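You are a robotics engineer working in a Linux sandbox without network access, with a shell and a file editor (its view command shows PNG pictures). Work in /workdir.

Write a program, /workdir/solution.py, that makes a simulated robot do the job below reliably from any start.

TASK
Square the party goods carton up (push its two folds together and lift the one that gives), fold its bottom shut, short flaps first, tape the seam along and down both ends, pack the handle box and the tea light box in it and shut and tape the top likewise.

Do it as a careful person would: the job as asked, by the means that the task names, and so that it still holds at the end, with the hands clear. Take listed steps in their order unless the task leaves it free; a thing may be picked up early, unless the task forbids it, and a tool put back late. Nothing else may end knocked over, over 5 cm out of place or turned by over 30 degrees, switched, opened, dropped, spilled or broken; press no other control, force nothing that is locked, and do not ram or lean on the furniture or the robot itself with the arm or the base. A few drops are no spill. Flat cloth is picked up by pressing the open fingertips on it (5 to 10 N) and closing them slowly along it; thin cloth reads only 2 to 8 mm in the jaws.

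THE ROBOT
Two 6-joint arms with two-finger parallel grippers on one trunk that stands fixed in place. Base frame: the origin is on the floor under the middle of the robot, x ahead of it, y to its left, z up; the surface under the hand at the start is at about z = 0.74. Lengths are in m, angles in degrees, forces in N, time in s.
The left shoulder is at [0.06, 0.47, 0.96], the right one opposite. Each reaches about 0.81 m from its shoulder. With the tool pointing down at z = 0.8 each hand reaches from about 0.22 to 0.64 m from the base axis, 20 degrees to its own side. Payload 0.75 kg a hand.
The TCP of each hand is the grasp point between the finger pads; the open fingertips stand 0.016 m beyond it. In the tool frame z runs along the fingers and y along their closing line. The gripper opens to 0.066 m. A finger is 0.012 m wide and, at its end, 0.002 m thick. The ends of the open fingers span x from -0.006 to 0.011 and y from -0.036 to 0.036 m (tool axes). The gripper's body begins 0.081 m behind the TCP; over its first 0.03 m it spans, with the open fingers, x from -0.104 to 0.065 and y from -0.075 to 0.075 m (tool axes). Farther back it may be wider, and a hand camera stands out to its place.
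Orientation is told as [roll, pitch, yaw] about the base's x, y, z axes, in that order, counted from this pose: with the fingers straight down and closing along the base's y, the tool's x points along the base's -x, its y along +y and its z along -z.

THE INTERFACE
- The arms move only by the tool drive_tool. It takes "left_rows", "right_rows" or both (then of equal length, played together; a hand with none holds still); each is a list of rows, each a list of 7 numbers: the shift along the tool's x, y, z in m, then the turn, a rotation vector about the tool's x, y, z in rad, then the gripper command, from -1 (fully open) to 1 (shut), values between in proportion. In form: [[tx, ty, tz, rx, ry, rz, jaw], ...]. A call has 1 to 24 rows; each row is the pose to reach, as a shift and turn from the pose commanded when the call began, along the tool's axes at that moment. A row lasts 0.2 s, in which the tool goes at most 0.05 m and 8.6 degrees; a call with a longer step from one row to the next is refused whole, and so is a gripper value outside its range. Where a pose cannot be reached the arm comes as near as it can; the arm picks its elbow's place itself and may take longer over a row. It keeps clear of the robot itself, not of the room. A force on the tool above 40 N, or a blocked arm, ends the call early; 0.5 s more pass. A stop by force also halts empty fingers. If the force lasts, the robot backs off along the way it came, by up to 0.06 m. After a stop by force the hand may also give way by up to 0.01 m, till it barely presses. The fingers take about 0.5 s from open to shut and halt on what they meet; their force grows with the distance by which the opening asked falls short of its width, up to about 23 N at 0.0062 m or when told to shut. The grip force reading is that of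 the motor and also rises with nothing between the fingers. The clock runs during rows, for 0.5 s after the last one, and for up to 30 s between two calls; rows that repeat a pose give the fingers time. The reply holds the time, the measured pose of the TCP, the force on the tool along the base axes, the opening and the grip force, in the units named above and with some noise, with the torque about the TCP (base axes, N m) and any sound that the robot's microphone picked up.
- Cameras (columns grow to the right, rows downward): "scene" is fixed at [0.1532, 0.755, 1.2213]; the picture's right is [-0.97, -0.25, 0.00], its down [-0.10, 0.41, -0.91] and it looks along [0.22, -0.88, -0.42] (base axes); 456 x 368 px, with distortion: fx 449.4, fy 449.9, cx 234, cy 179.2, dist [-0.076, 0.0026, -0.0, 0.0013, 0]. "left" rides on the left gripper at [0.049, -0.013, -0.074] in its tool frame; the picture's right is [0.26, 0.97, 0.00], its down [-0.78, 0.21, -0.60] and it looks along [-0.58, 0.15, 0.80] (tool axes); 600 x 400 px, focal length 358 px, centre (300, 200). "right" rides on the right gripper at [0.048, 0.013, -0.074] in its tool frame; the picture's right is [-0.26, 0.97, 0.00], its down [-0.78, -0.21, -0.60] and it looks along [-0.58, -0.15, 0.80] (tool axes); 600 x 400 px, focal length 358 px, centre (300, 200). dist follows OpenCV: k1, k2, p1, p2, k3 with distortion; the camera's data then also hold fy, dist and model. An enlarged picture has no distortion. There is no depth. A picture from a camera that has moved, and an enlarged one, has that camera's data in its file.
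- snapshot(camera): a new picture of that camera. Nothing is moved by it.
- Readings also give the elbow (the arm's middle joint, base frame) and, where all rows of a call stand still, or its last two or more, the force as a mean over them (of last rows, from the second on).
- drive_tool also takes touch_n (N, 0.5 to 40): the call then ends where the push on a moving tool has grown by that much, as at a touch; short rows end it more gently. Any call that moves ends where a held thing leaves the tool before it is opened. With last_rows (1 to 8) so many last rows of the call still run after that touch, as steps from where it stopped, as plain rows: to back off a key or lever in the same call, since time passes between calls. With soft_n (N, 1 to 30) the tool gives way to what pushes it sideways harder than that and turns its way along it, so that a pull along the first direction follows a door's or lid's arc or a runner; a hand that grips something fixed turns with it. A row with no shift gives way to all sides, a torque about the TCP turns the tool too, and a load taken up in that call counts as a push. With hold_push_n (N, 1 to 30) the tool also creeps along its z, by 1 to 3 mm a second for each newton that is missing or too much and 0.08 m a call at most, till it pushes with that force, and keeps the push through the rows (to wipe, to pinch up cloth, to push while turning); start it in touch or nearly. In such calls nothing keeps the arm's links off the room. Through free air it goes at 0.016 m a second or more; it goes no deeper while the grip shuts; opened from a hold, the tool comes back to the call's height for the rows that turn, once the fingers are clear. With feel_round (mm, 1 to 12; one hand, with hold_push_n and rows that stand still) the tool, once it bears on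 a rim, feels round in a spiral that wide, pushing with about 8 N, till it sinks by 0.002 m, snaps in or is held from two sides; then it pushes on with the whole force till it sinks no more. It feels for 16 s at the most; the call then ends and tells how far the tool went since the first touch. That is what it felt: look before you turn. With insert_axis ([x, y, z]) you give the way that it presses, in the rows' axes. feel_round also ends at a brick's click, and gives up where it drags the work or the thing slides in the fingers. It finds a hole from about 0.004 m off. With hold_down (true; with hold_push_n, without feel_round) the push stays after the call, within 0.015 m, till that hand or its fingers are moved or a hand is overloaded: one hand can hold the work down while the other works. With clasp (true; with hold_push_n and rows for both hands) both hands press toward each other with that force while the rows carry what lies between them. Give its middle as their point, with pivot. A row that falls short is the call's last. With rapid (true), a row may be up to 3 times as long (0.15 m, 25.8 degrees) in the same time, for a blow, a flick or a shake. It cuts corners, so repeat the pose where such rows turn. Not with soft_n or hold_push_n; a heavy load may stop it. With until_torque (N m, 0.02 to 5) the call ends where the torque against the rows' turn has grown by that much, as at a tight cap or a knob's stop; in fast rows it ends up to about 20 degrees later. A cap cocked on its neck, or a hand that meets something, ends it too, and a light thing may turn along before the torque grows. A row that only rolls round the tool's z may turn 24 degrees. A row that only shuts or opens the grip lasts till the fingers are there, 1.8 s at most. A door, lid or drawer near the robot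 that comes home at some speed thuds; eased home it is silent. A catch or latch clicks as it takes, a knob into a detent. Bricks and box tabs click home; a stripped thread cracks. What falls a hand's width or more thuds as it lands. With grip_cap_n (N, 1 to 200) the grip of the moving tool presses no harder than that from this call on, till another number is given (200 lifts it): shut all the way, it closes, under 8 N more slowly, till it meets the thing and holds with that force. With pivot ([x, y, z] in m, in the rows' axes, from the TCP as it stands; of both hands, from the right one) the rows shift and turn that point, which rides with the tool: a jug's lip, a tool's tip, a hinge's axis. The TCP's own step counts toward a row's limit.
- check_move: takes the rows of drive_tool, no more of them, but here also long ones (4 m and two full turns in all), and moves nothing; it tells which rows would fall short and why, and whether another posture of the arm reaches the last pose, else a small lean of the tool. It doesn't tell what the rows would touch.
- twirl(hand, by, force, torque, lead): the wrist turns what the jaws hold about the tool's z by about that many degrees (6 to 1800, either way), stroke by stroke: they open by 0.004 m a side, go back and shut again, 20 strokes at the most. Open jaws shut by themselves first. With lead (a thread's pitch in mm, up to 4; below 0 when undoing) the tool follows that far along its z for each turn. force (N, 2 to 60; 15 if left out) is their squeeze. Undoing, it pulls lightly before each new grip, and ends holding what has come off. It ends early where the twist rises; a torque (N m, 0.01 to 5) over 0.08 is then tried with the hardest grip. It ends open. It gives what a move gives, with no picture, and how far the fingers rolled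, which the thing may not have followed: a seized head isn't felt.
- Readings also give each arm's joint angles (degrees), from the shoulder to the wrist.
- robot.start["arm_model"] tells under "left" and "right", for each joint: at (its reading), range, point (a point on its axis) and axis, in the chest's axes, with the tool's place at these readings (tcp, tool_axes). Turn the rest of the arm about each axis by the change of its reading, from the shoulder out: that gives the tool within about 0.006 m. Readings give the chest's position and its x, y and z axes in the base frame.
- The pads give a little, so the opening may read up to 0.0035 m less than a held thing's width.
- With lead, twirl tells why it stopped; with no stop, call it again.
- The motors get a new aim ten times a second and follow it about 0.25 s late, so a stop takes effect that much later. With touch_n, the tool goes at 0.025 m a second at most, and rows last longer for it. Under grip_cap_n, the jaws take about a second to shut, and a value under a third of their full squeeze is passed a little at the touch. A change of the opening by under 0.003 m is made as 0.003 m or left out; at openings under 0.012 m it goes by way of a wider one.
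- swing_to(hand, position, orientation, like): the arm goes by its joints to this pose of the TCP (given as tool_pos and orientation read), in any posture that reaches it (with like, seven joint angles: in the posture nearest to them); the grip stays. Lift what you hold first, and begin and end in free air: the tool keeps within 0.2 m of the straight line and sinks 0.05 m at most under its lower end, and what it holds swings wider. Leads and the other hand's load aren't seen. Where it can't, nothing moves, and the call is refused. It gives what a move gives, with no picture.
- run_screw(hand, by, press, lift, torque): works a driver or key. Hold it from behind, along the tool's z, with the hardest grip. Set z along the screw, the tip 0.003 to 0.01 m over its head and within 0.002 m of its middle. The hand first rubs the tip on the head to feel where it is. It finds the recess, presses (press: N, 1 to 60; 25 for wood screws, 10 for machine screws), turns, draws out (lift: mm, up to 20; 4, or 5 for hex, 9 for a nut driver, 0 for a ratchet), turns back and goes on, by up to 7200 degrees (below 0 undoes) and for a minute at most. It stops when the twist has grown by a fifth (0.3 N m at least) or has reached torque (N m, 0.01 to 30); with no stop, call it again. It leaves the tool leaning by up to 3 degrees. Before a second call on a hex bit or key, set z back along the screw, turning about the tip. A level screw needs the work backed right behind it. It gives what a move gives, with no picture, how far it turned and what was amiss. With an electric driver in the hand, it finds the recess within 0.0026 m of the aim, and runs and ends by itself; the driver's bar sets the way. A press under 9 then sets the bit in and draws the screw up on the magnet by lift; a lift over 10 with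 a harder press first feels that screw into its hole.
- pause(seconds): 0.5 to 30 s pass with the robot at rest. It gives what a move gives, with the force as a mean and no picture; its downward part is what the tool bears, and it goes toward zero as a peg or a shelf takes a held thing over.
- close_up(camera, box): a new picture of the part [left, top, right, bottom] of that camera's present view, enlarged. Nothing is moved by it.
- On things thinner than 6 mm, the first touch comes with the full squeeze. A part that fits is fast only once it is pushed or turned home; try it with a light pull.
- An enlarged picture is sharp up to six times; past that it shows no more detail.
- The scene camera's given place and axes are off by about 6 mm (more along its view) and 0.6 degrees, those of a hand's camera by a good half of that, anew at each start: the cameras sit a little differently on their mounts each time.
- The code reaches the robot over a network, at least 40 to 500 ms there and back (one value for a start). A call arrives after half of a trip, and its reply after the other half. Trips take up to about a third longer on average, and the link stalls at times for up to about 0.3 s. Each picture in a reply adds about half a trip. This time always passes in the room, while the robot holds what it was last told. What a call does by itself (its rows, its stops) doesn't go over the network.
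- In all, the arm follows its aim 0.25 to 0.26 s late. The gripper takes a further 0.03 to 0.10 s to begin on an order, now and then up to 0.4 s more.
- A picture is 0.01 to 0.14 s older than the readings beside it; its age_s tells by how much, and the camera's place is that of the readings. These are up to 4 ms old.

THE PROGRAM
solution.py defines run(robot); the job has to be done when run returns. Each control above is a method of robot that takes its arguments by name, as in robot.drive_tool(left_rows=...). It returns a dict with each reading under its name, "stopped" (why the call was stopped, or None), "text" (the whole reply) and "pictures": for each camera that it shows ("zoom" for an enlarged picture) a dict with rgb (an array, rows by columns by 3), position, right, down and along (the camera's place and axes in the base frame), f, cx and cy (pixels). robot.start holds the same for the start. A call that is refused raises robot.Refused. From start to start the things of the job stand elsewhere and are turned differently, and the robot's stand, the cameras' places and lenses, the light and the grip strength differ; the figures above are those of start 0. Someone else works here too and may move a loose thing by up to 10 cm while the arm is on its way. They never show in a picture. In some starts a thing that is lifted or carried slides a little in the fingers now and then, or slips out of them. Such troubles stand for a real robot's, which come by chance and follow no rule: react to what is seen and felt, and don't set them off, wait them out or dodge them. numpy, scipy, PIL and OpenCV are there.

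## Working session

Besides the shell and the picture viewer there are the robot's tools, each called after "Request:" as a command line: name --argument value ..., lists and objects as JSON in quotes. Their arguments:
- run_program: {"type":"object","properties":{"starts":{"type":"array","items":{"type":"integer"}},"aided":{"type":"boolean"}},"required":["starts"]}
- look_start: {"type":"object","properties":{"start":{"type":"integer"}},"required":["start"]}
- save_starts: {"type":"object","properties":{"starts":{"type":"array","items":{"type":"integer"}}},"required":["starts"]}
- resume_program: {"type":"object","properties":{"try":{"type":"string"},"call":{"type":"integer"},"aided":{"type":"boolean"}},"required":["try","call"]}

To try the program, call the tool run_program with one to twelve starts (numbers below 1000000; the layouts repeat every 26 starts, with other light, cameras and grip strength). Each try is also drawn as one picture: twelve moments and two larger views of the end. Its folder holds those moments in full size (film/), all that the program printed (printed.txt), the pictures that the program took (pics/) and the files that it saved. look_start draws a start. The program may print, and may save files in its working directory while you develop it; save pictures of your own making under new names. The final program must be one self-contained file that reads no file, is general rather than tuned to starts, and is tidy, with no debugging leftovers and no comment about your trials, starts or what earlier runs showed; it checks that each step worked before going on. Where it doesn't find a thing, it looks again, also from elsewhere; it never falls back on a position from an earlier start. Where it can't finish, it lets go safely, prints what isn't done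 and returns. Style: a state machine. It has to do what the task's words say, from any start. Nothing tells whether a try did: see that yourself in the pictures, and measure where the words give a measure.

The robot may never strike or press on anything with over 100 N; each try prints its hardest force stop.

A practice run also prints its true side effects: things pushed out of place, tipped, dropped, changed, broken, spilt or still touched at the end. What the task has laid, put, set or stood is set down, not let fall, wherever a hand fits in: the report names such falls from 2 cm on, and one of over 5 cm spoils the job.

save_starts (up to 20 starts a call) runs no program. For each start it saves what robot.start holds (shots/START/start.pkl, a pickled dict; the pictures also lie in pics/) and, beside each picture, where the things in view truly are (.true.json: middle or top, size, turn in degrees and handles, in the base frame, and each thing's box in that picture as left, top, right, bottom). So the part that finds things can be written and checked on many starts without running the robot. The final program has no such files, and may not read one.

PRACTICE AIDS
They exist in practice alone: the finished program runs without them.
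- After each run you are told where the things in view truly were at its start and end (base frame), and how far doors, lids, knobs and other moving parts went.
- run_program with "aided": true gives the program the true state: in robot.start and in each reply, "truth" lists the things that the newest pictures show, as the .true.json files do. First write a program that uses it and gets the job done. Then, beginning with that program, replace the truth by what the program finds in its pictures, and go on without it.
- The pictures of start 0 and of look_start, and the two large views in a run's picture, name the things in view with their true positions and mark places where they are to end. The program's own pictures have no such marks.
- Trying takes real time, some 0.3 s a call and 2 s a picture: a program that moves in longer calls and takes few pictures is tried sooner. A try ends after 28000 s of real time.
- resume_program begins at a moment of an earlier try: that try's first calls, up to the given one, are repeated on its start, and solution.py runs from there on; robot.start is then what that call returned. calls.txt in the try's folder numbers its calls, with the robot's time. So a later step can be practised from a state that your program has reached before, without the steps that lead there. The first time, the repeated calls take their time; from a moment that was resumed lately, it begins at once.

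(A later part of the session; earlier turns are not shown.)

```bash
cd /workdir && cat src/b_eyes.py
```

```text
# ---------------------------------------------------------------------------- pictures

# Each colour as (log red/green, log blue/green) from grey, and how far it spreads along and across that.
COLOURS = {"mat": ((-0.25, -0.24), 0.10, 0.08), "card": ((0.22, -0.38), 0.11, 0.08), "tape": ((0.42, -0.88), 0.2, 0.1),
           "orange": ((0.74, -0.85), 0.3, 0.11), "purple": ((0.38, 0.62), 0.25, 0.12), "blue": ((-0.5, 0.38), 0.22, 0.12),
           "grey": ((0.03, -0.01), 0.09, 0.08)}


def colour_shares(rgb):
    """How much each pixel looks like each colour, with grey split into "light" and "dark", as on the robot."""
    level = np.log(cv2.GaussianBlur(rgb.astype(np.float32), (0, 0), 0.7) + 4)
    chroma = level[..., [0, 2]] - level[..., [1]]
    greys = chroma[(np.linalg.norm(chroma, axis=2) < 0.16) & (level[..., 1] > 3.2)]
    chroma = chroma - (np.median(greys, axis=0) if len(greys) > 500 else 0)
    fits = {}
    for name, (centre, along, across) in COLOURS.items():
        a, b = unit(centre)
        offset = (chroma - centre) @ np.array([[a / along, -b / across], [b / along, a / across]])
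        fits[name] = (1 + (offset ** 2).sum(axis=2) / 4) ** -4
    total = sum(fits.values()) / np.clip((level.max(axis=2) - 2.6) / 0.5, 1e-6, 1)
    shares = {name: (fit / total).astype(np.float32) for name, fit in fits.items()}
    grey, light = shares.pop("grey"), np.clip((level[..., 1] - 4.65) / 0.3, 0, 1)
    return dict(shares, light=grey * light, dark=grey * (1 - light))


class View:
    """A picture with its camera. A hand's camera is truly turned by some degrees about that hand."""

    def __init__(self, picture, hand_position=None):
        self.position = vec(*picture["position"])
        self.axes = np.array([picture[axis] for axis in ("right", "down", "along")], float).T
        self.focal = vec(picture["f"], picture.get("fy", picture["f"]))
        self.centre = vec(picture["cx"], picture["cy"]) - 0.5
        self.rgb = np.ascontiguousarray(picture["rgb"])
        if picture.get("dist") is not None:
            matrix = np.block([[np.diag(self.focal), self.centre[:, None]], [UP]])
            self.rgb = cv2.undistort(self.rgb, matrix, vec(*picture["dist"]))
        self.on_hand = hand_position is not None
        self.pivot = hand_position if self.on_hand else self.position
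        turn, shift = (math.radians(3), 0.005) if self.on_hand else (math.radians(0.45), 0.005)
        self.slack = vec(turn, turn, turn, shift, shift, shift, 0.6)
        self.shares = colour_shares(self.rgb)
        self.clear = np.ones(self.rgb.shape[:2], np.float32)

    def camera(self, correction=None):
        """The camera's place and axes; a correction holds a turn, a shift and the swelling of outlines."""
        if correction is None:
            return self.position, self.axes
        turn = turned(correction[:3])
        return self.pivot + turn @ (self.position - self.pivot) + correction[3:6], turn @ self.axes

    def pinned(self, correction, shift):
        """This view with its camera corrected, and then free only to shift by about so much."""
        view = copy.copy(self)
        view.position, view.axes = self.camera(correction)
        view.on_hand, view.slack = False, vec(1e-4, 1e-4, 1e-4, shift, shift, shift, 0.5)
        return view

    def project(self, points, correction=None):
        position, axes = self.camera(correction)
        local = (points - position) @ axes
        return np.where(local[..., 2:] > 0.02, local[..., :2] / np.maximum(local[..., 2:], 0.02), 9) * self.focal + self.centre

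    def rays(self, pixels, correction=None):
        position, axes = self.camera(correction)
        flat = (pixels - self.centre) / self.focal
        return position, np.concatenate([flat, np.ones_like(flat[..., :1])], axis=-1) @ axes.T

    def covers(self, faces, pixels, correction):
        """Which of the pixels show one of the faces."""
        position, rays = self.rays(pixels, correction)
        normals = np.cross(faces[:, 1], faces[:, 2])
        duals = np.linalg.inv(np.stack([faces[:, 1], faces[:, 2], normals], axis=-1))
        start, step = np.einsum("fij,fj->fi", duals, position - faces[:, 0]), np.einsum("fij,nj->nfi", duals, rays)
        depth = -start[:, 2] / np.where(np.abs(step[..., 2]) > 1e-9, step[..., 2], 1e-9)
        inside = np.abs(start[:, :2] + depth[..., None] * step[..., :2] - 0.5).max(axis=2) <= 0.5
        return (inside & (depth > 0)).any(axis=1)

    def without(self, faces):
        """This view with the faces blanked, so that they speak neither for a thing nor against it."""
        view, (height, width) = copy.copy(self), self.clear.shape
        rest = ~self.covers(faces, np.mgrid[:width, :height].T.reshape(-1, 2), None).reshape(height, width)
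        view.shares = {name: share * rest for name, share in self.shares.items()}
        return view

    def evidence(self, colours):
        """How much each pixel speaks for a thing, by the weights in colours; other colours speak against it."""
        others = sum(share for name, share in self.shares.items() if name not in colours)
        return (sum(weight * self.shares[name] for name, weight in colours.items())
                - cv2.morphologyEx(others, cv2.MORPH_OPEN, np.ones((5, 5))))


def sample(image, pixels):
    """The image's values at the pixels, with 0 outside it."""
    return ndimage.map_coordinates(image, [pixels[..., 1], pixels[..., 0]], order=1, cval=0.0)


# ---------------------------------------------------------------------------- models of the things

# A model gives, for its own measures, a thing's faces in its own frame: each as a corner and two edges.
Model = namedtuple("Model", "faces colours")


def cuboid(low, high):
    low, edges = vec(*low), np.diag(vec(*high) - vec(*low))
    return [(low + far * edges[i], edges[i - 1], edges[i - 2]) for i in range(3) for far in (0, 1)]


def drum(x, y, radius, low, high):
    rim = [vec(x, y, high) + radius * heading(angle) for angle in range(0, 361, 30)]
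    return ([(a, b - a, (low - high) * UP) for a, b in zip(rim, rim[1:])]
            + [(rim[i], rim[i + 1] - rim[i], rim[i + 7] - rim[i]) for i in range(6)])


def box_model(name):
    length, width, height = BOX_SIZES[name]
    faces = cuboid((-length / 2, -width / 2, TABLE), (length / 2, width / 2, TABLE + height))
    return Model(lambda: faces, {BOX_COLOURS[name]: 1, "dark": 0.3, "light": -0.5, "tape": 0})


def gun_faces():
    return drum(0, 0, 0.0535, TABLE + 0.005, TABLE + 0.053) + cuboid((-0.188, -0.0365, TABLE + 0.013),
                                                                     (-0.062, -0.0165, TABLE + 0.045))


def finger_faces(length):
    """The ends of the open fingers, in the tool's frame."""
    return [(vec(-0.0016, side * 0.033, 0.016), vec(0.0102, 0, 0), length * vec(x, side * y, -1))
            for side in (-1, 1) for x, y in ((0.208, 0.423), (0.3, 0), (-0.171, 0))]


def tape_faces():
    """The gun's tape, from the roll to round the roller."""
    low = GUN_ROLLER[2] - TAPE_WIDTH / 2
    route = [vec(0.047, 0.025, low)] + [vec(*GUN_ROLLER[:2], low) + ROLLER_RADIUS * heading(angle)
                                        for angle in range(-150, 31, 45)]
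    return [(a, b - a, TAPE_WIDTH * UP) for a, b in zip(route, route[1:])]


def moved(faces, origin, axes):
    faces = np.array(faces) @ axes.T
    faces[:, 0] += origin
    return faces


def tube_faces(opening):
    """The carton on its front wall, opened by an angle; flat, it is the blank."""
    corner, length = vec(0.1225, -FLAP - WALL / 2, TABLE + 0.002), vec(0, 2 * FLAP + WALL, 0)
    long, short = vec(-0.245, 0, 0), vec(-0.173 * cosd(opening), 0, 0.173 * sind(opening) + 0.003)
    return [(corner, long, length), (corner, short, length), (corner + short, long, length),
            (corner + long, short, length)]


def standing_faces(end, skew, left, right, near, far):
    """The standing carton, out of square by skew, with its upper flaps folded in by these angles."""
    along, across = vec(HALF_LENGTH - 0.001, 0, 0), (HALF_WIDTH - 0.001) * heading(90 + skew)
    corners = [a * along + b * across for a, b in ((1, -1), (1, 1), (-1, 1), (-1, -1), (1, -1))]
    faces = [(corners[0] + TABLE * UP, -2 * along, 2 * across)] if end == "top" else []
    for a, b, angle, lift in zip(corners, corners[1:], (left, near, right, far), (0, BOARD) * 2):
        hinge, inward = a + (RIM[end] + lift) * UP, np.cross(UP, unit(b - a))
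        faces += [(hinge, b - a, (TABLE - hinge[2]) * UP),
                  (hinge, b - a, FLAP * (cosd(angle) * UP + sind(angle) * inward))]
    return faces


GUN_MODEL = Model(gun_faces, dict(blue=1, tape=1, orange=1, card=0, dark=0))
CARD = dict(card=1, tape=1, orange=0, dark=0)


def placed(model, values):
    """The model's faces in the base frame; values holds x, y, yaw and the model's own measures."""
    return moved(model.faces(*values[3:]), vec(*values[:2], 0), rot_z(values[2]))


def spots(faces, index, shares):
    return faces[index, 0] + np.einsum("ni,nij->nj", shares, faces[index, 1:])


# ---------------------------------------------------------------------------- fitting models to pictures

Fit = namedtuple("Fit", "values spread support edges corrections")


def search(model, views, xs, ys, yaws, measures=((),)):
    """Of all these places and measures, those at which most of the model falls on its colours.

    A hand's camera is allowed to see the model somewhat off, as far as it may be turned.
    """
    step, middle = xs[1] - xs[0], vec(xs.mean(), ys.mean(), TABLE)
    maps, allowances = [], []
    for view in views:
        distance = np.linalg.norm(middle - view.position)
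        maps.append(cv2.GaussianBlur(view.evidence(model.colours), (0, 0),
                                     0.3 * step * view.focal[0] / distance))
        offsets = np.mgrid[-6:7, -6:7] * step / (view.slack[0] * distance + view.slack[3])
        allowances.append(-0.03 * (offsets ** 2).sum(axis=0))
    shifts = np.stack(np.meshgrid(xs, ys, [0], indexing="ij"), axis=-1)
    random, best = np.random.default_rng(0), (-np.inf, None)
    for own in measures:
        faces = np.array(model.faces(*own))
        ends = np.cumsum(np.linalg.norm(np.cross(faces[:, 1], faces[:, 2]), axis=1))
        points = spots(faces, np.searchsorted(ends, np.linspace(0, ends[-1], 200)), random.beta(0.7, 0.7, (200, 2)))
        for yaw in yaws:
            cloud = shifts + points @ rot_z(yaw).T
            scores = sum(ndimage.grey_dilation(sample(image, view.project(cloud)).mean(axis=2), structure=allowance)
                         for view, image, allowance in zip(views, maps, allowances))
            if scores.max() > best[0]:
                best = scores.max(), vec(*shifts.reshape(-1, 3)[scores.argmax(), :2], yaw, *own)
    return best[1]


def aim(view, faces, evidence):
    """The correction that turns a hand's camera so that the faces fall on their colours."""
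    if not view.on_hand:
        return np.zeros(7)
    cell, span = 4, 11
    coarse = cv2.resize(evidence, None, fx=1 / cell, fy=1 / cell, interpolation=cv2.INTER_AREA)
    rows, columns = np.mgrid[-span:coarse.shape[0] + span, -span:coarse.shape[1] + span]
    pixels = np.stack([columns, rows], axis=-1).reshape(-1, 2) * cell + (cell - 1) / 2
    mask = view.covers(faces, pixels, None).reshape(rows.shape).astype(np.float32)
    scores = cv2.matchTemplate(mask, coarse, cv2.TM_CCORR) / (mask.sum() + 20)
    offsets = np.mgrid[span:-span - 1:-1, span:-span - 1:-1] * cell
    down, right = offsets.reshape(2, -1)[:, (scores - 0.15 * (offsets ** 2).sum(axis=0) / (span * cell) ** 2).argmax()]
    return np.concatenate([view.axes @ vec(down, -right, 0) / view.focal[0], np.zeros(4)])


def edge_spots(faces, spacing):
    """Points along all the faces' edges: the face, the shares of its two edges, and which edge it follows."""
    found = [(index, np.roll((share, far), edge), edge) for index, face in enumerate(faces) for edge in (0, 1)
             for count in [math.ceil(np.linalg.norm(face[1 + edge]) / spacing)]
             for share in (np.arange(count) + 0.5) / count for far in (0, 1)]
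    return [np.array(column) for column in zip(*found)]


def find_outline(view, evidence, faces, edges, correction, reach):
    """Follows the model's outline and looks across it, reach pixels each way, for where the colours end.

    Returns the points on the outline, their outward normals, how far out the colours end, and whether
    that was seen sharply. Where the thing is hidden, only a bound is known, and the offset is what breaks it.
    """
    index, shares, edge = edges
    points = spots(faces, index, shares)
    pixels = view.project(points, correction)
    tangents = view.project(points + 0.01 * faces[index, 1 + edge], correction) - pixels
    normals = tangents[:, ::-1] * (1, -1) / (np.linalg.norm(tangents, axis=1, keepdims=True) + 1e-9)
    side = (view.covers(faces, pixels - 1.5 * normals, correction).astype(int)
            - view.covers(faces, pixels + 1.5 * normals, correction))
    keep = np.flatnonzero((side != 0) & np.all((pixels > 2) & (pixels < vec(*evidence.shape[::-1]) - 3), axis=1))
    normals = normals[keep] * side[keep, None]
    steps = np.linspace(-reach, reach, 41)
    profiles = sample(evidence, pixels[keep, None] + (steps[:, None] + correction[6]) * normals[:, None])
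    sums = (np.cumsum(profiles, axis=1) - profiles / 2) * (steps[1] - steps[0])
    near_best = sums >= sums.max(axis=1, keepdims=True) - 0.35
    inner, outer = steps[near_best.argmax(axis=1)], steps[40 - near_best[:, ::-1].argmax(axis=1)]
    sharp = (outer - inner < 3.5) & (inner > -reach) & (outer < reach)
    return keep, normals, np.where(sharp, (inner + outer) / 2, np.clip(0, inner, outer)), sharp


def fit(model, views, start, slack, reaches=(24, 24, 16, 12, 8, 8, 6, 6, 6)):
    """Moves the model, and the cameras within their slack, till its outline lies on that in the views."""
    maps = [view.evidence(model.colours) for view in views]
    faces = placed(model, start)
    edges = edge_spots(faces, np.ptp(faces[:, 0], axis=0).max() / 35)
    count = len(start)
    slacks = np.concatenate([slack] + [view.slack for view in views])
    expected = np.concatenate([start, np.zeros(7 * len(views))])
    state = np.concatenate([start] + [aim(view, faces, image) for view, image in zip(views, maps)])
    for reach in reaches:
        faces = placed(model, state[:count])
        nudged = [placed(model, state[:count] + 0.01 * nudge) for nudge in np.diag(slack)]
        normal, pull, agreeing, telling = np.eye(len(state)), (expected - state) / slacks, [], []
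        for number, (view, image) in enumerate(zip(views, maps)):
            own = slice(count + 7 * number, count + 7 * number + 7)
            scale = max(1, 0.3 / np.linalg.norm(faces[:, 0].mean(axis=0) - view.position))
            keep, normals, offsets, sharp = find_outline(view, image, faces, edges, state[own], reach * scale)
            normals, offsets = normals / scale, offsets / scale
            index, shares = edges[0][keep], edges[1][keep]
            points = spots(faces, index, shares)
            tried = ([view.project(spots(other, index, shares), state[own]) for other in nudged]
                     + [view.project(points, state[own] + 0.01 * nudge) for nudge in np.diag(view.slack)])
            slopes = ((np.array(tried) - view.project(points, state[own])) * normals).sum(axis=2).T / 0.01
            slopes[:, -1] = view.slack[-1]
            rows = np.zeros((len(keep), len(state)))
            rows[:, :count], rows[:, own] = slopes[:, :count], slopes[:, count:]
            used = sharp | (offsets != 0)
            weights = used * np.clip(1 - (offsets / (0.8 * reach)) ** 2, 0, 1) ** 2 * 12 / reach / (10 + used.sum() / 15)
            normal += rows.T @ (weights[:, None] * rows)
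            pull += rows.T @ (weights * offsets)
            agreeing.append(np.sum(sharp & (np.abs(offsets) < 2.5)))
            telling.append(np.sum(sharp | (np.abs(offsets) >= 2.5)))
        state = state + slacks * np.linalg.solve(normal, pull)
    spread = slack * np.sqrt(np.diag(np.linalg.inv(normal))[:count])
    return Fit(state[:count], spread, sum(agreeing) / (sum(telling) + 5), agreeing, state[count:].reshape(-1, 7))


def around(value, span, step):
    return value + step * np.arange(-round(span / step), round(span / step) + 1)


ALONGS, ACROSSES = around(0, 0.12, 0.001), around(0, 0.075, 0.0005)


def from_above(view, image, carton, z):
    """The part of the image that shows the carton's top, in rows along the seam and columns across it."""
    grid = np.stack(np.meshgrid(ALONGS, ACROSSES, [z], indexing="ij"), axis=-1)[:, :, 0]
    return sample(image, view.project(carton.point() + grid @ rot_z(carton.yaw).T))


def darkness(view, carton, z, size):
    """How much darker the carton's top is in marks of up to this size than around them."""
    level = np.log(from_above(view, view.rgb[..., 0].astype(np.float32), carton, z) + 4)
    return (ndimage.grey_closing(level, size) - level) * from_above(view, view.clear, carton, z)


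def on_seam(view, carton, z):
    """The view with its camera moved so that the seam, bare or taped, lies where it should."""
    tape = from_above(view, view.shares["tape"], carton, z)
    band = 3 * ndimage.uniform_filter1d(tape, 96, axis=1) - 2 * ndimage.uniform_filter1d(tape, 144, axis=1)
    marks = np.minimum(darkness(view, carton, z, (1, 15)), 0.5) + 0.2 * band

    def strength(line):
        columns = (line[0] + sind(line[1]) * ALONGS - ACROSSES[0]) / 0.0005
        return sample(marks, np.stack([columns, np.arange(len(ALONGS))], axis=-1)).mean()

    shift, turn = max(itertools.product(around(0, 0.02, 0.0005), around(0, 6, 0.3)), key=strength)
    print("      seam %.0f %.1f %.2f" % (shift * 1e3, turn, strength((shift, turn))))
    if strength((shift, turn)) < 0.07:
        raise Unseen("the seam is not seen")
    seen, view = Place(*carton.point(0, shift)[:2], carton.yaw + turn), copy.copy(view)
    view.position, view.axes = carton.point(*seen.local(view.position)), rot_z(-turn) @ view.axes
    return view


def sunk_edge(views, found, end, flap):
    """How sharply all the views show a short flap's free edge at or below the rim, against the carton's dark inside."""
    levels = [np.log(view.rgb.astype(np.float32) + 8).transpose(2, 0, 1) for view in views]

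    def steps(angle):
        faces = standing_faces(end, found.values[3], angle, angle, 0, 0)
        hinge, length, width = moved(faces, vec(*found.values[:2], 0), rot_z(found.values[2]))[4 * flap - 7]
        for view, channels, correction in zip(views, levels, found.corrections):
            pixels = view.project(hinge + width + np.linspace(0.2, 0.8, 12)[:, None] * length, correction)
            across = 3 * unit((pixels[-1] - pixels[0])[::-1] * (1, -1))
            yield np.linalg.norm([np.median(sample(level, pixels + across) - sample(level, pixels - across))
                                  for level in channels])

    return max(min(steps(angle)) for angle in range(81, 121, 2))


Standing = namedtuple("Standing", "place skew short_flaps long_flaps")

# How far the short and the long flaps are folded in at the stages of shutting one end.
UPRIGHT, BROKEN, CREASED, AJAR, SPRUNG, CLOSED = (0, 0), (32, 0), (95, 0), (92, 25), (90, 50), (90, 90)


class Eyes:
    """Finds the things in fresh pictures."""

    def __init__(self, arms):
        self.arms = arms
        self.mounts = {hand: [] for hand in HANDS}
        self.astride = None

    def look(self, cameras=HANDS + ("scene",)):
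        views = []
        for camera in cameras:
            picture = self.arms.call("snapshot", camera=camera)["pictures"][camera]
            views.append(self.hand_view(camera, picture) if camera in HANDS else View(picture))
        return views

    def hand_view(self, hand, picture):
        """The open fingers in the first pictures show how far the camera sits off its given place."""
        pose, mounts = self.arms.pose(hand), self.mounts[hand]
        view = View(picture, pose.p)
        if len(mounts) < 5 and self.arms.width(hand) > 0.065:
            fingers = Model(lambda: moved(finger_faces(0.03), pose.p, pose.R), dict(dark=1))
            found = fit(fingers, [view.pinned(None, 0.004)], np.zeros(3), vec(1e-6, 1e-6, 1e-4))
            if found.support > 0.5:
                mounts.append(found.corrections[0, 3:6] @ pose.R)
        if mounts:
            view.position = view.position + pose.R @ np.median(mounts, axis=0)
        for corner, one, other in moved(finger_faces(0.05), pose.p, pose.R):
            outline = view.project(corner + np.array([0 * one, one, one + other, other])).astype(np.int32)
            cv2.fillConvexPoly(view.clear, outline, 0)
        view.clear = cv2.erode(view.clear, np.ones((17, 17)))
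        return view

    @staticmethod
    def locate(name, model, views, starts, slack=(0.03, 0.03, 12), least=0.5, **options):
        """The best fit from these starts, if it is a good one."""
        found = max((fit(model, views, start, vec(*slack), **options) for start in starts), key=lambda one: one.support)
        if found.support < least or sum(found.edges) < 25 or found.spread[:2].max() > 0.015:
            raise Unseen(f"the {name} is not seen")
        return found

    def gun(self):
        views = self.look(("right", "scene"))
        start = search(GUN_MODEL, views, around(0.5, 0.26, 0.015), around(-0.6, 0.26, 0.015), around(12, 60, 10))
        return Place(*self.locate("tape gun", GUN_MODEL, views, [start]).values)

    def gun_below(self, prior):
        views = self.look(("right",))
        start = search(GUN_MODEL, views, around(prior.x, 0.03, 0.006), around(prior.y, 0.03, 0.006), [prior.yaw])
        return Place(*self.locate("tape gun", GUN_MODEL, views, [start, vec(*prior)]).values)

    def boxes(self, names, cameras=HANDS + ("scene",)):
        views, places = self.look(cameras), {}
        for name in names:
            model = box_model(name)
            start = search(model, views, around(0.46, 0.28, 0.015), around(0.16, 0.32, 0.015), range(-90, 90, 15))
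            places[name] = Place(*self.locate(name, model, views, [start]).values)
        return places

    def box_below(self, name, prior):
        model, views = box_model(name), self.look(("left",))
        start = search(model, views, around(prior.x, 0.04, 0.005), around(prior.y, 0.04, 0.005), around(prior.yaw, 12, 6))
        return Place(*self.locate(name, model, views, [start, vec(*prior)]).values)

    def packed(self, name, carton):
        """Whether the left hand, from above, sees the box's colour in the carton."""
        (view,), (length, width, height) = self.look(("left",)), BOX_SIZES[name]
        patches = cv2.morphologyEx(np.float32(view.shares[BOX_COLOURS[name]] > 0.6), cv2.MORPH_OPEN, np.ones((5, 5)))
        area = from_above(view, patches, carton, TABLE + 2 * BOARD + height).sum() * 0.001 * 0.0005
        print("      colour area", round(area / (length * width), 2))
        return area > 0.2 * length * width

    def fit_lying(self, views, flat):
        model = Model(tube_faces, CARD)
        start = search(model, views, around(0.42, 0.2, 0.02), around(-0.12, 0.26, 0.02), around(90, 42, 7),
                       [(2,)] if flat else [(2,), (30,), (55,), (76,)])
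        return self.locate("carton", model, views, [start], (0.03, 0.03, 12, 0.5 if flat else 15))

    def fit_standing(self, views, prior, end, stages):
        model = Model(lambda *own: standing_faces(end, *own), CARD)
        starts = [search(model, views, around(prior.x, 0.14, 0.014), around(prior.y, 0.14, 0.014),
                         around(prior.yaw, 40, 8), [(0, short, short, long, long)]) for short, long in stages]
        return self.locate("carton", model, views, starts, (0.03, 0.03, 12, 6, 25, 25, 10, 10))

    def lying(self, flat):
        """The carton on its side: the middle of the wall that it lies on, and how far it is open."""
        values = self.fit_lying(self.look(), flat).values
        return Place(*values[:3]), values[3]

    def standing(self, prior, end, stages, cameras=HANDS + ("scene",)):
        """The standing carton, which is at one of the stages, with how far it is out of square and its flaps' angles."""
        values = self.fit_standing(self.look(cameras), prior, end, stages).values
        return Standing(Place(*values[:3]), values[3], values[4:6], values[6:])

    def short_flaps(self, prior, end):
        """The standing carton, and whether both its short flaps stay down."""
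        views = self.look()
        found = self.fit_standing(views, prior, end, (BROKEN, CREASED))
        print("      sunk", [round(sunk_edge(views[:2], found, end, flap), 2) for flap in (0, 1)])
        return Place(*found.values[:3]), all(sunk_edge(views[:2], found, end, flap) > 0.3 for flap in (0, 1))

    def stands(self, prior):
        """Whether the opened carton looks more like standing on its end than like lying on its side."""
        views, supports = self.look(), {}
        with contextlib.suppress(Unseen):
            found = self.fit_standing(views, prior, "bottom", [UPRIGHT])
            supports[True] = found.support - 0.005 * np.abs(found.values[4:]).max()
        with contextlib.suppress(Unseen):
            supports[False] = self.fit_lying(views, False).support
        if not supports:
            raise Unseen("the carton is not seen")
        return max(supports, key=supports.get)

    def shut(self, prior, end, slack):
        """The shut carton, and the left hand's view of it with the camera set right by the seam."""
        model, views = Model(lambda: standing_faces(end, 0, 90, 90, 90, 90), CARD), self.look(("left",))
        found = self.locate("carton", model, views, [vec(*prior)], slack, least=0.3)
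        carton = Place(*found.values)
        return carton, on_seam(views[0].pinned(found.corrections[0], 1e-4), carton, TOP[end])

    def seam_closed(self, prior, end):
        """Whether the left hand, astride the seam, sees the two long flaps meet."""
        try:
            self.shut(prior, end, (1e-4, 1e-4, 0.1))
        except Unseen:
            return False
        return True

    def roller(self, prior, end, guess):
        """The held gun's roller, as the left hand sees it from astride the seam."""
        carton, view = self.shut(prior, end, (1e-4, 1e-4, 0.1))
        self.astride = view.position, view.axes
        hand = self.arms.pose("right")
        lid = cuboid((-HALF_LENGTH - 0.004, -HALF_WIDTH, TABLE), (HALF_LENGTH, HALF_WIDTH, TOP[end]))[-1:]
        view = view.without(moved(lid, carton.point(), rot_z(carton.yaw)))

        def held(swing, slide, nod):
            axes = hand.R @ rot_y(swing - 90) @ rot_z(nod) @ rot_x(180)
            return hand.p[2] * UP - axes @ (GUN_GRIP - vec(slide, 0, 0)), axes

        model = Model(lambda *own: moved(tape_faces(), *held(*own)), dict(tape=1, orange=1, card=-0.5, dark=0))
        swing = math.degrees(math.atan2(guess[0], guess[2]))
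        start = search(model, [view], around(hand.p[0], 0.004, 0.004), around(hand.p[1], 0.004, 0.004), [0],
                       itertools.product(around(swing, 30, 2), around(0.005, 0.036, 0.009), [0]))
        values = self.locate("roller", model, [view], [vec(*hand.p[:2], *start[2:])], (0.004, 0.004, 1e-4, 10, 0.015, 3),
                             reaches=(16, 12, 12, 8, 8, 6, 6)).values
        origin, axes = held(*values[3:])
        return vec(*values[:2], 0) + origin + axes @ GUN_ROLLER

    def roller_ahead(self, carton, end, along):
        """How far across the seam the roller is, by the tape over it, which glare may pale to card's colour."""
        (view,) = self.look(("left",))
        view.position, view.axes = self.astride
        grid = np.stack(np.meshgrid([along], ACROSSES, TOP[end] + around(0.024, 0.014, 0.002)), axis=-1)[:, 0]
        tape = sample(view.shares["tape"] + view.shares["orange"] + 0.5 * view.shares["card"],
                      view.project(carton.point() + grid @ rot_z(carton.yaw).T)).mean(axis=1)
        band = 3 * ndimage.uniform_filter1d(tape, 96) - 2 * ndimage.uniform_filter1d(tape, 144)
        print("      band %.2f" % band.max())
        if band.max() < 0.6:
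            raise Unseen("the roller is not seen")
        return vec(along, ACROSSES[band > band.max() - 0.05].mean())

    def roller_on_top(self, prior, end, guess):
        """How far along and across the seam the roller is, by its black end as seen from the left."""
        carton, view = self.shut(prior, end, (0.012, 0.012, 2))
        dark = darkness(view, carton, TOP[end], (25, 50)) > 0.8
        window = (np.abs(ALONGS - guess) < 0.04) & (np.abs(ALONGS) < 0.1)
        rows, columns = np.nonzero(dark & window[:, None] & (np.abs(ACROSSES) > 0.003) & (ACROSSES > -0.066))
        if len(rows) < 40:
            raise Unseen("the roller is not seen")
        last = np.argsort(columns)[:20]
        return vec(ALONGS[rows[last]].mean(), ACROSSES[columns[last]].mean() + ROLLER_END)

    def bare_seam(self, prior, end):
        """How much of the shut carton's seam has no tape on it."""
        carton, view = self.shut(prior, end, (0.012, 0.012, 2))
        seam = np.ix_(np.abs(ALONGS) < 0.112, np.abs(ACROSSES) < 0.018)
        tape, clear = (from_above(view, image, carton, TOP[end])[seam].mean(axis=1)
                       for image in (view.shares["tape"] + view.shares["orange"], view.clear))
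        covered = tape > 0.4
        return 0.001 * np.sum(~covered & (clear > 0.9))
```

```bash
cd /workdir && cat src/c_hands.py
```

```text
# ---------------------------------------------------------------------------- handling the carton

BLANK_MIDDLE = sum(FOLDS.values()) / 2
ROLLING_AXIS = TABLE + 0.235
CLASP = 17
OVERBEND = 135
TWIST = 40

# A way to roll: the left hand's wall, the heights of the walls' middle before and after, the clasp's
# offset from it (ahead, up), the angle, and the hands' twist and droop at the outset.
Way = namedtuple("Way", "wall heights offset angle twist droop")
STAND_UP = Way(0, (TABLE + HALF_WIDTH, RIM_INVERTED - WALL / 2), (-0.03, 0.015), 90, 45, 0)
TURN_OVER = Way(-90, (RIM_INVERTED - WALL / 2, RIM_UPRIGHT - WALL / 2), (0, -0.024), -180, 195, 4)
CARRY_LEVEL = {end: Way(-90, (rim - WALL / 2,) * 2, (0, 0), 0, 15, 0) for end, rim in RIM.items()}

# A pair of flaps: the left hand's wall, its hinge's distance from the middle and height over the rim, how
# far toward the robot the hands pinch and tilt, their outward lean at the outset and the end, and the bend.
Flaps = namedtuple("Flaps", "wall hinge lift nearer tilt leans bend")
SHORT_FLAPS = Flaps(0, HALF_LENGTH - BOARD / 2, 0, -0.01, 15, (0, 24), 72)
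LONG_FLAPS = Flaps(-90, HALF_WIDTH - BOARD / 2, BOARD, 0.03, 25, (6, 33), 60)


def flap_point(carton, outward, hinge, rim, angle, radius, sideways=0.0):
    """A point just off a flap's outer face; outward is its wall's bearing in the carton's frame."""
    wall = Place(carton.x, carton.y, carton.yaw + outward)
    return wall.point(hinge - radius * sind(angle) + 0.003 * cosd(angle), sideways,
                      rim + radius * cosd(angle) + 0.003 * sind(angle))


def leant_in(point, azimuth, tilt, roll):
    """The open left hand with its tips at point, tilted further than asked where its reach needs that."""
    poses = [tip_at(point, leaning(azimuth, tilt + more, roll), OPEN) for more in range(20)]
    return next((pose for pose in poses if stretch("left", pose) < 0.593), poses[-1])


class CartonWork:
    """The moves that the two hands make on the carton."""

    def __init__(self, arms):
        self.arms = arms

    def drag(self, start, goal, grips):
        """Slides the flat blank under the fingertips; grips says how far along it each hand presses."""
        steps = math.ceil(max(start.distance(goal) / 0.02, abs(goal.yaw - start.yaw) / 4, 1))
        places = [start.toward(goal, share) for share in np.linspace(0, 1, steps + 1)]
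        paths = {hand: self.pressing_path(hand, places, along) for hand, along in grips.items()}
        if not all(paths.values()):
            return False
        self.arms.swing(**{hand: shifted(path[0], 0.12 * UP) for hand, path in paths.items()})
        self.arms.move(**{hand: shifted(path[0], 0.015 * UP) for hand, path in paths.items()})
        pressed = {hand: [pushing(hand, pose, -(10 if pose.R[2, 2] < -cosd(16) else 20) * UP) for pose in path]
                   for hand, path in paths.items()}
        self.arms.move(**{hand: path[0] for hand, path in pressed.items()}, step=0.012)
        self.arms.move(**pressed, step=0.025, hold=2)
        self.arms.move(**{hand: shifted(path[-1], 0.02 * UP) for hand, path in paths.items()}, step=0.015)
        self.arms.move(**{hand: shifted(path[-1], 0.12 * UP) for hand, path in paths.items()})
        return True

    @staticmethod
    def pressing_path(hand, places, along):
        """The most upright hand that reaches a spot of the blank at all of its places, if any does."""
        across = float(np.clip(min(place.x for place in places) - 0.35, -0.05, 0.04))
        points = [place.point(along, across, TABLE + 0.011) for place in places]
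        lean = azimuth_of(SHOULDER[hand] - np.mean(points, axis=0))
        for tilt in (5, 15, 23, 30):
            path = [tip_at(point, leaning(lean, tilt), SHUT) for point in points]
            if within_reach(hand, shifted(path[0], 0.12 * UP), *path, shifted(path[-1], 0.12 * UP)):
                return path
        return None

    def raise_fold(self, blank, opening):
        """Pushes the two folds together and lifts the right one, till the carton lies open on its side.

        That fold gives only when its upper layer is pushed. So the right hand, leaning outward,
        stands on its outer finger, and the opening sets the height of the inner one.
        """
        arms = self.arms
        along = heading(blank.yaw)
        jaws = {"left": SHUT, "right": jaw_for(opening)}
        axes = {hand: leaning(blank.yaw + 90 - 90 * SIDE[hand], 29, -90 * SIDE[hand]) for hand in HANDS}
        inner = {"left": TIP, "right": TIP + vec(0, opening / 2, 0)}
        standing = {"left": TABLE, "right": TABLE + opening * sind(29)}

        def finger(hand, point, inward=0.0, down=0.0):
            force = -inward * SIDE[hand] * along - down * UP
            return pushing(hand, Pose(point - axes[hand] @ inner[hand], axes[hand], jaws[hand]), force)

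        def beside(hand, rise, down=0.0):
            return finger(hand, blank.point(FOLDS[hand] + SIDE[hand] * 0.018, 0, standing[hand] + rise), 0, down)

        def where(hand):
            pose = arms.pose(hand)
            return pose.p + pose.R @ inner[hand]

        arms.swing(**{hand: beside(hand, 0.13) for hand in HANDS})
        arms.both(lambda hand: beside(hand, 0.02))
        hovering = HANDS
        for rise in np.arange(0.002, -0.012, -0.003):
            if hovering:
                arms.move(**{hand: beside(hand, rise, 8) for hand in hovering}, step=0.006)
            hovering = [hand for hand in hovering if arms.force(hand)[2] < 9]
        floor, stop = where("left")[2], where("right")
        arms.move(right=finger("right", stop, 0, 12))

        def anchor():
            return blank.point(blank.local(where("left"))[0], 0, floor)

        arms.move(left=finger("left", anchor() - 0.016 * along, 4, 9), step=0.008)
        down, track = 9, [anchor()]
        while len(track) < 3 or (len(track) < 10 and np.linalg.norm(track[-1] - track[-3]) > 0.003):
            arms.move(left=finger("left", anchor(), 15, down), step=0.008)
            down = float(np.clip(down + 800 * (where("left")[2] - floor - 0.002), 3, 12))
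            track.append(anchor())
        self.check_clasp((FOLDS["left"] - FOLDS["right"]) / 2)
        jaws["right"] = jaw_for(opening + 0.004)
        corner = where("left")
        arms.move(left=finger("left", corner, 15, 9), right=finger("right", stop, 20, 10), step=0.006, hold=2)
        arms.move(right=finger("right", where("right") + 0.025 * UP, 21), step=0.005, hold=2)
        corner, length = where("left"), np.linalg.norm(where("left") - where("right"))

        def lifting(angle, force, down=0.0):
            point = corner - (length - 0.17 + 0.17 * cosd(angle)) * along + (0.006 + 0.17 * sind(angle)) * UP
            inward, _, up = force * unit(corner - point) @ rot_z(blank.yaw)
            return finger("right", point, inward, down - up)

        arms.move(left=finger("left", corner, 11, 8), right=[lifting(20, 18), lifting(30, 14), lifting(38, 11)],
                  step=0.01)
        print("gave", length - np.linalg.norm(where("left") - where("right")))
        gave = np.linalg.norm(where("left") - where("right")) < length - 0.008
        if gave:
            arms.move(left=finger("left", corner, 9, 8), right=lifting(50, 7), step=0.01)
            axes["left"] = leaning(blank.yaw, 45, -90)
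            arms.move(left=finger("left", corner, 5, 6), step=0.01)
            arms.move(right=[lifting(angle, 5) for angle in range(55, 106, 5)], step=0.015)
            arms.move(left=finger("left", corner, 1, 2), right=lifting(105, 0, 5), step=0.01)
        else:
            arms.move(right=[lifting(25, 10), lifting(10, 10), lifting(2, 8)], step=0.01)
        arms.move(left=[finger("left", corner + out * along + up * UP)
                        for out, up in ((0.006, 0.005), (0.028, 0.03), (0.14, 0.25))], step=0.02)
        if gave:
            arms.move(right=[lifting(angle, 0) for angle in range(111, OVERBEND + 1, 4)], step=0.012, hold=2)
            arms.move(right=[lifting(angle, 0) for angle in range(OVERBEND, 110, -4)], step=0.012)
        arms.move(right=[finger("right", where("right") - distance * axes["right"][:, 2])
                         for distance in (0.01, 0.05, 0.15)], step=0.012)

    def roll(self, start, goal, way):
        """Clasps two opposite walls and turns the carton about the line between the hands.

        The hands stay nearly square to the walls, since a fingertip that leans slides off. The open left
        hand meets its wall first and gives the turn; the shut right hand bears on one point opposite.
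        """
        arms = self.arms
        half = HALF_WIDTH if way.wall % 180 else HALF_LENGTH
        start_z, goal_z = way.heights
        jaws = {"left": OPEN, "right": SHUT}

        def palm(hand, place, z, angle, outside):
            frame = rot_z(place.yaw + way.wall - 90)
            offset = vec(way.offset[0], SIDE[hand] * (half + outside), way.offset[1])
            axes = rot_x(SIDE[hand] * way.droop) @ rot_y(way.twist + angle) @ leaning(SIDE[hand] * 90, 90)
            return tip_at(place.point(z=z) + frame @ rot_y(angle) @ offset, frame @ axes, jaws[hand])

        def clasp(hand, place, z, angle):
            force = -SIDE[hand] * CLASP * heading(place.yaw + way.wall)
            return pushing(hand, palm(hand, place, z, angle, 0), force)

        def height(angle):
            return (rot_y(angle) @ vec(way.offset[0], 0, way.offset[1]))[2]

        def tips():
            return np.mean([arms.tip(hand)[2] for hand in HANDS])

        arms.swing(**{hand: palm(hand, start, start_z + 0.2, 0, 0.08) for hand in HANDS})
        arms.both(lambda hand: palm(hand, start, start_z + 0.004, 0, 0.05))
        arms.both(lambda hand: palm(hand, start, start_z + 0.004, 0, 0.01 - 0.02 * SIDE[hand]), step=0.012)
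        arms.both(lambda hand: clasp(hand, start, start_z + 0.004, 0), step=0.01, hold=2)
        self.check_clasp(half)
        sag = tips() - start_z - height(0)
        arms.both(lambda hand: [clasp(hand, start.toward(goal, share), start_z + 0.025, 0)
                                for share in np.linspace(0, 1, 6)], step=0.02, turn=5.1, hold=0)
        arms.both(lambda hand: [clasp(hand, goal, ROLLING_AXIS - height(angle), angle)
                                for angle in np.linspace(0, way.angle, abs(way.angle) // 10 + 1) if way.angle]
                  + [clasp(hand, goal, goal_z + 0.02, way.angle)], step=0.02, turn=5.1)
        self.check_clasp(half)
        drop = tips() - (goal_z + height(way.angle) + sag) + 0.004
        arms.both(lambda hand: shifted(arms.command[hand], -drop * UP), step=0.008)
        arms.both(lambda hand: palm(hand, goal, goal_z + 0.005, way.angle, 0.03), step=0.01)
        arms.both(lambda hand: palm(hand, goal, goal_z + 0.2, way.angle, 0.09))

    def check_clasp(self, half):
        span = np.linalg.norm(self.arms.tip("left") - self.arms.tip("right"))
        print("span", round(span - 2 * half, 4))
        if not -0.028 < span - 2 * half < 0.045:
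            raise Trouble("the carton is not between the hands")

    def steer(self, start, goal, rim):
        """Slides and turns the carton, holding it by the long flap that stands nearer to the right hand."""
        arms = self.arms

        def hand(place, rise, jaw):
            point = place.point(0, HALF_WIDTH - BOARD / 2, rim + FLAP - 0.03 + rise)
            return tip_at(point, leaning(place.yaw + 180, 12), jaw)

        arms.swing(right=hand(start, 0.07, OPEN))
        trim = arms.settle(right=hand(start, 0.07, OPEN))["right"]
        arms.move(right=shifted(hand(start, 0, OPEN), trim), step=0.015)
        arms.grip("right", SHUT, hold=4, grip_cap_n=200)
        self.check_pinch("right")
        steps = math.ceil(max(abs(goal.yaw - start.yaw) / 5, 1))
        arms.move(right=[shifted(hand(start.toward(goal, share), 0.004, SHUT), trim)
                         for share in np.linspace(0, 1, steps + 1)], step=0.015)
        arms.settle(axes=(1, 1, 0), tolerance=0.003, right=hand(goal, 0, SHUT))
        arms.grip("right", OPEN)
        arms.move(right=shifted(arms.command["right"], 0.08 * UP), step=0.025)

    def break_creases(self, flaps, carton, goal, rim, fresh):
        """Pinches two opposite flaps, which draws the limp carton square, takes it to goal and bends the flaps in.

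        A fresh crease resists and then gives at once, so each flap stays caged between its hand's fingers.
        A flap that has given before leans in and is not pinched, only pushed.
        """
        arms = self.arms

        def cage(hand, place, angle, rise=0.0, jaw=None):
            wall = Place(place.x, place.y, place.yaw + flaps.wall + 90 - 90 * SIDE[hand])
            lean = np.interp(angle, (0, flaps.bend), flaps.leans)
            opening = 0.027 * sind(angle + lean) + 0.004 if angle else 0
            point = wall.point(flaps.hinge - 0.058 * sind(angle) - opening / 2 * cosd(lean), flaps.nearer * SIDE[hand],
                               rim + flaps.lift + 0.058 * cosd(angle) + opening / 2 * sind(lean) + rise)
            axes = rot_z(wall.yaw) @ rot_y(lean + 150 * rise) @ leaning(90 * SIDE[hand], flaps.tilt)
            return tip_at(point, axes, jaw_for(opening) if jaw is None else jaw)

        over = {hand: cage(hand, carton, 0, 0.06, OPEN) for hand in HANDS}
        arms.swing(**over)
        trims = arms.settle(**over)
        arms.both(lambda hand: shifted(cage(hand, carton, 0, 0, OPEN), trims[hand]), step=0.02)
        arms.both(lambda hand: shifted(cage(hand, carton, 0), trims[hand]), hold=4, grip_cap_n=200)
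        for hand in HANDS * fresh:
            self.check_pinch(hand)
        arms.both(lambda hand: [shifted(cage(hand, carton.toward(goal, share), 0, 0.002), trims[hand])
                                for share in np.linspace(0, 1, 5)], step=0.012, turn=4)
        for angle in np.linspace(0, flaps.bend, 10)[1:]:
            arms.both(lambda hand: shifted(cage(hand, goal, angle), trims[hand]), step=0.005, hold=0)
        held_back = max(np.linalg.norm((arms.pose(hand).p - arms.command[hand].p)[:2]) for hand in HANDS)
        print("flap held back", round(held_back, 3))
        arms.both(lambda hand: shifted(cage(hand, goal, 40, 0.06), trims[hand]), step=0.02)
        return held_back < 0.028

    def check_pinch(self, hand):
        print("flap", self.arms.width(hand))
        if not 0.0005 < self.arms.width(hand) < 0.008:
            raise Trouble("the flap is not between the fingers")

    def crease_short_flaps(self, carton, rim):
        """Presses both short flaps in against their walls, so that they stay below the rim when let go.

        The hands are twisted, which lets their bodies sink in between the long flaps. Where the
        carton is out of square, the flaps' corners catch on the rim, and a sway frees them.
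        """
        arms = self.arms

        def finger(hand, angle, radius, tilt, sway=0.0):
            outward = 90 - 90 * SIDE[hand]
            point = flap_point(carton, outward, 0.12, rim, angle, radius, sway)
            return tip_at(point, leaning(carton.yaw + outward, tilt, 180 + TWIST * SIDE[hand]), SHUT)

        def pressing(hand, tilt):
            while stretch(hand, finger(hand, 152 - tilt, 0.05, tilt)) > 0.59:
                tilt += 2
            return pushing(hand, finger(hand, 152 - tilt, 0.05, tilt), 9 * SIDE[hand] * heading(carton.yaw) - 3 * UP)

        arms.swing(**{hand: shifted(finger(hand, 5, 0.06, 25), 0.09 * UP) for hand in HANDS})
        arms.both(lambda hand: finger(hand, 5, 0.065, 25))
        arms.both(lambda hand: [finger(hand, 58, 0.055, 25), finger(hand, 80, 0.048, 22)], step=0.015, hold=0)
        for sway in (0, -0.008, -0.016, 0.008, 0.016, -0.012, -0.024, 0):
            arms.both(lambda hand: pushing(hand, finger(hand, 108, 0.045, 18, sway), -8 * UP), step=0.008, hold=2)
            if max(arms.tip(hand)[2] for hand in HANDS) < rim - 0.006:
                break
        else:
            raise Trouble("the short flaps do not pass the rim")
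        arms.both(lambda hand: [finger(hand, 125, 0.045, 10), finger(hand, 140, 0.045, 8)], step=0.015, hold=0)
        for lean in (0, 13, -13, 0):
            arms.both(lambda hand: pressing(hand, lean * SIDE[hand] if lean else 5), step=0.012, turn=4, hold=3)
        arms.both(lambda hand: [finger(hand, angle, 0.045, 6) for angle in (135, 110, 85)]
                  + [shifted(finger(hand, 85, 0.04, 5), 0.04 * UP), shifted(finger(hand, 85, 0.03, 25), 0.12 * UP)],
                  step=0.02)

    def shut_long_flaps(self, carton, rim):
        """Folds both long flaps down and leaves the left hand astride the seam, holding them."""
        arms = self.arms

        def fingers(hand, angle, radius=0.058, tilt=45, rise=0.0):
            outward, sideways = -90 * SIDE[hand], 0.03 * (hand == "right")
            point = flap_point(carton, outward, 0.085, rim + BOARD, angle, radius, sideways) + rise * UP
            return tip_at(point, leaning(carton.yaw + outward, tilt), OPEN)

        arms.swing(**{hand: fingers(hand, -10, 0.07, 55, 0.05) for hand in HANDS})
        arms.both(lambda hand: fingers(hand, -5, 0.066, 55))
        arms.both(lambda hand: [fingers(hand, 30, 0.064, 50), fingers(hand, 50, 0.062)]
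                  + [fingers(hand, angle) for angle in (62, 74, 85)] + [pushing(hand, fingers(hand, 90), -14 * UP)],
                  step=0.012)
        arms.move(left=[fingers("left", angle) for angle in (75, 55, 35)] + [fingers("left", 20, tilt=52, rise=0.04)],
                  step=0.02)
        self.hold_seam(carton, rim + BOARD)
        arms.move(right=[fingers("right", 90, rise=0.02), fingers("right", 30, 0.08, rise=0.02),
                         fingers("right", -45, 0.09, rise=0.06)], step=0.02)

    def hold_seam(self, carton, top):
        """Brings the left hand down astride the near end of the seam, taking the left flap along."""
        arms = self.arms

        def astride(across, height):
            return leant_in(carton.point(0.078, across, top + height), carton.yaw - 22, 30, 0)

        arms.swing(left=astride(-0.05, 0.10))
        arms.move(left=astride(-0.04, 0.06))
        trim = arms.settle(axes=(1, 1, 0), left=astride(-0.04, 0.06))["left"]
        arms.move(left=[shifted(astride(*stage), trim) for stage in ((-0.02, 0.04), (-0.008, 0.025), (0, 0.008))],
                  step=0.012)
        arms.move(left=pushing("left", shifted(astride(0, 0), trim), -17 * UP), step=0.01)

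    def lift_left(self):
        """Takes the left hand off the carton's top and to the side."""
        lifted = drawn_in("left", shifted(self.arms.pose("left", OPEN), 0.025 * UP))
        self.arms.move(left=[lifted, shifted(lifted, vec(0.02, 0.2, 0.04))], step=0.025)

    def watch_from_left(self, carton, top):
        """Turns the left hand's camera on the carton's top from the side, clear of the gun's way."""
        sight, camera = unit(vec(-0.34, 0.12, 0.93)), vec(0.049, -0.013, -0.074)
        axes = leaning(86, 60, 180)
        self.arms.swing(left=Pose(carton.point(-0.015, 0, top) - axes @ (0.37 * sight + camera), axes, OPEN))

    def steady(self, carton, top):
        """Presses on the left flap from the side, clear of the seam, so that the carton does not slide."""
        arms = self.arms

        def fingers(across, height):
            return leant_in(carton.point(0, across, top + height), carton.yaw - 90, 30, 180)

        arms.swing(left=fingers(-0.2, 0.06))
        arms.move(left=fingers(-0.056, 0.015), step=0.025)
        trim = arms.settle(axes=(1, 1, 0), left=fingers(-0.056, 0.015))["left"]
        arms.move(left=pushing("left", shifted(fingers(-0.066, 0), trim), -18 * UP), step=0.01)
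```

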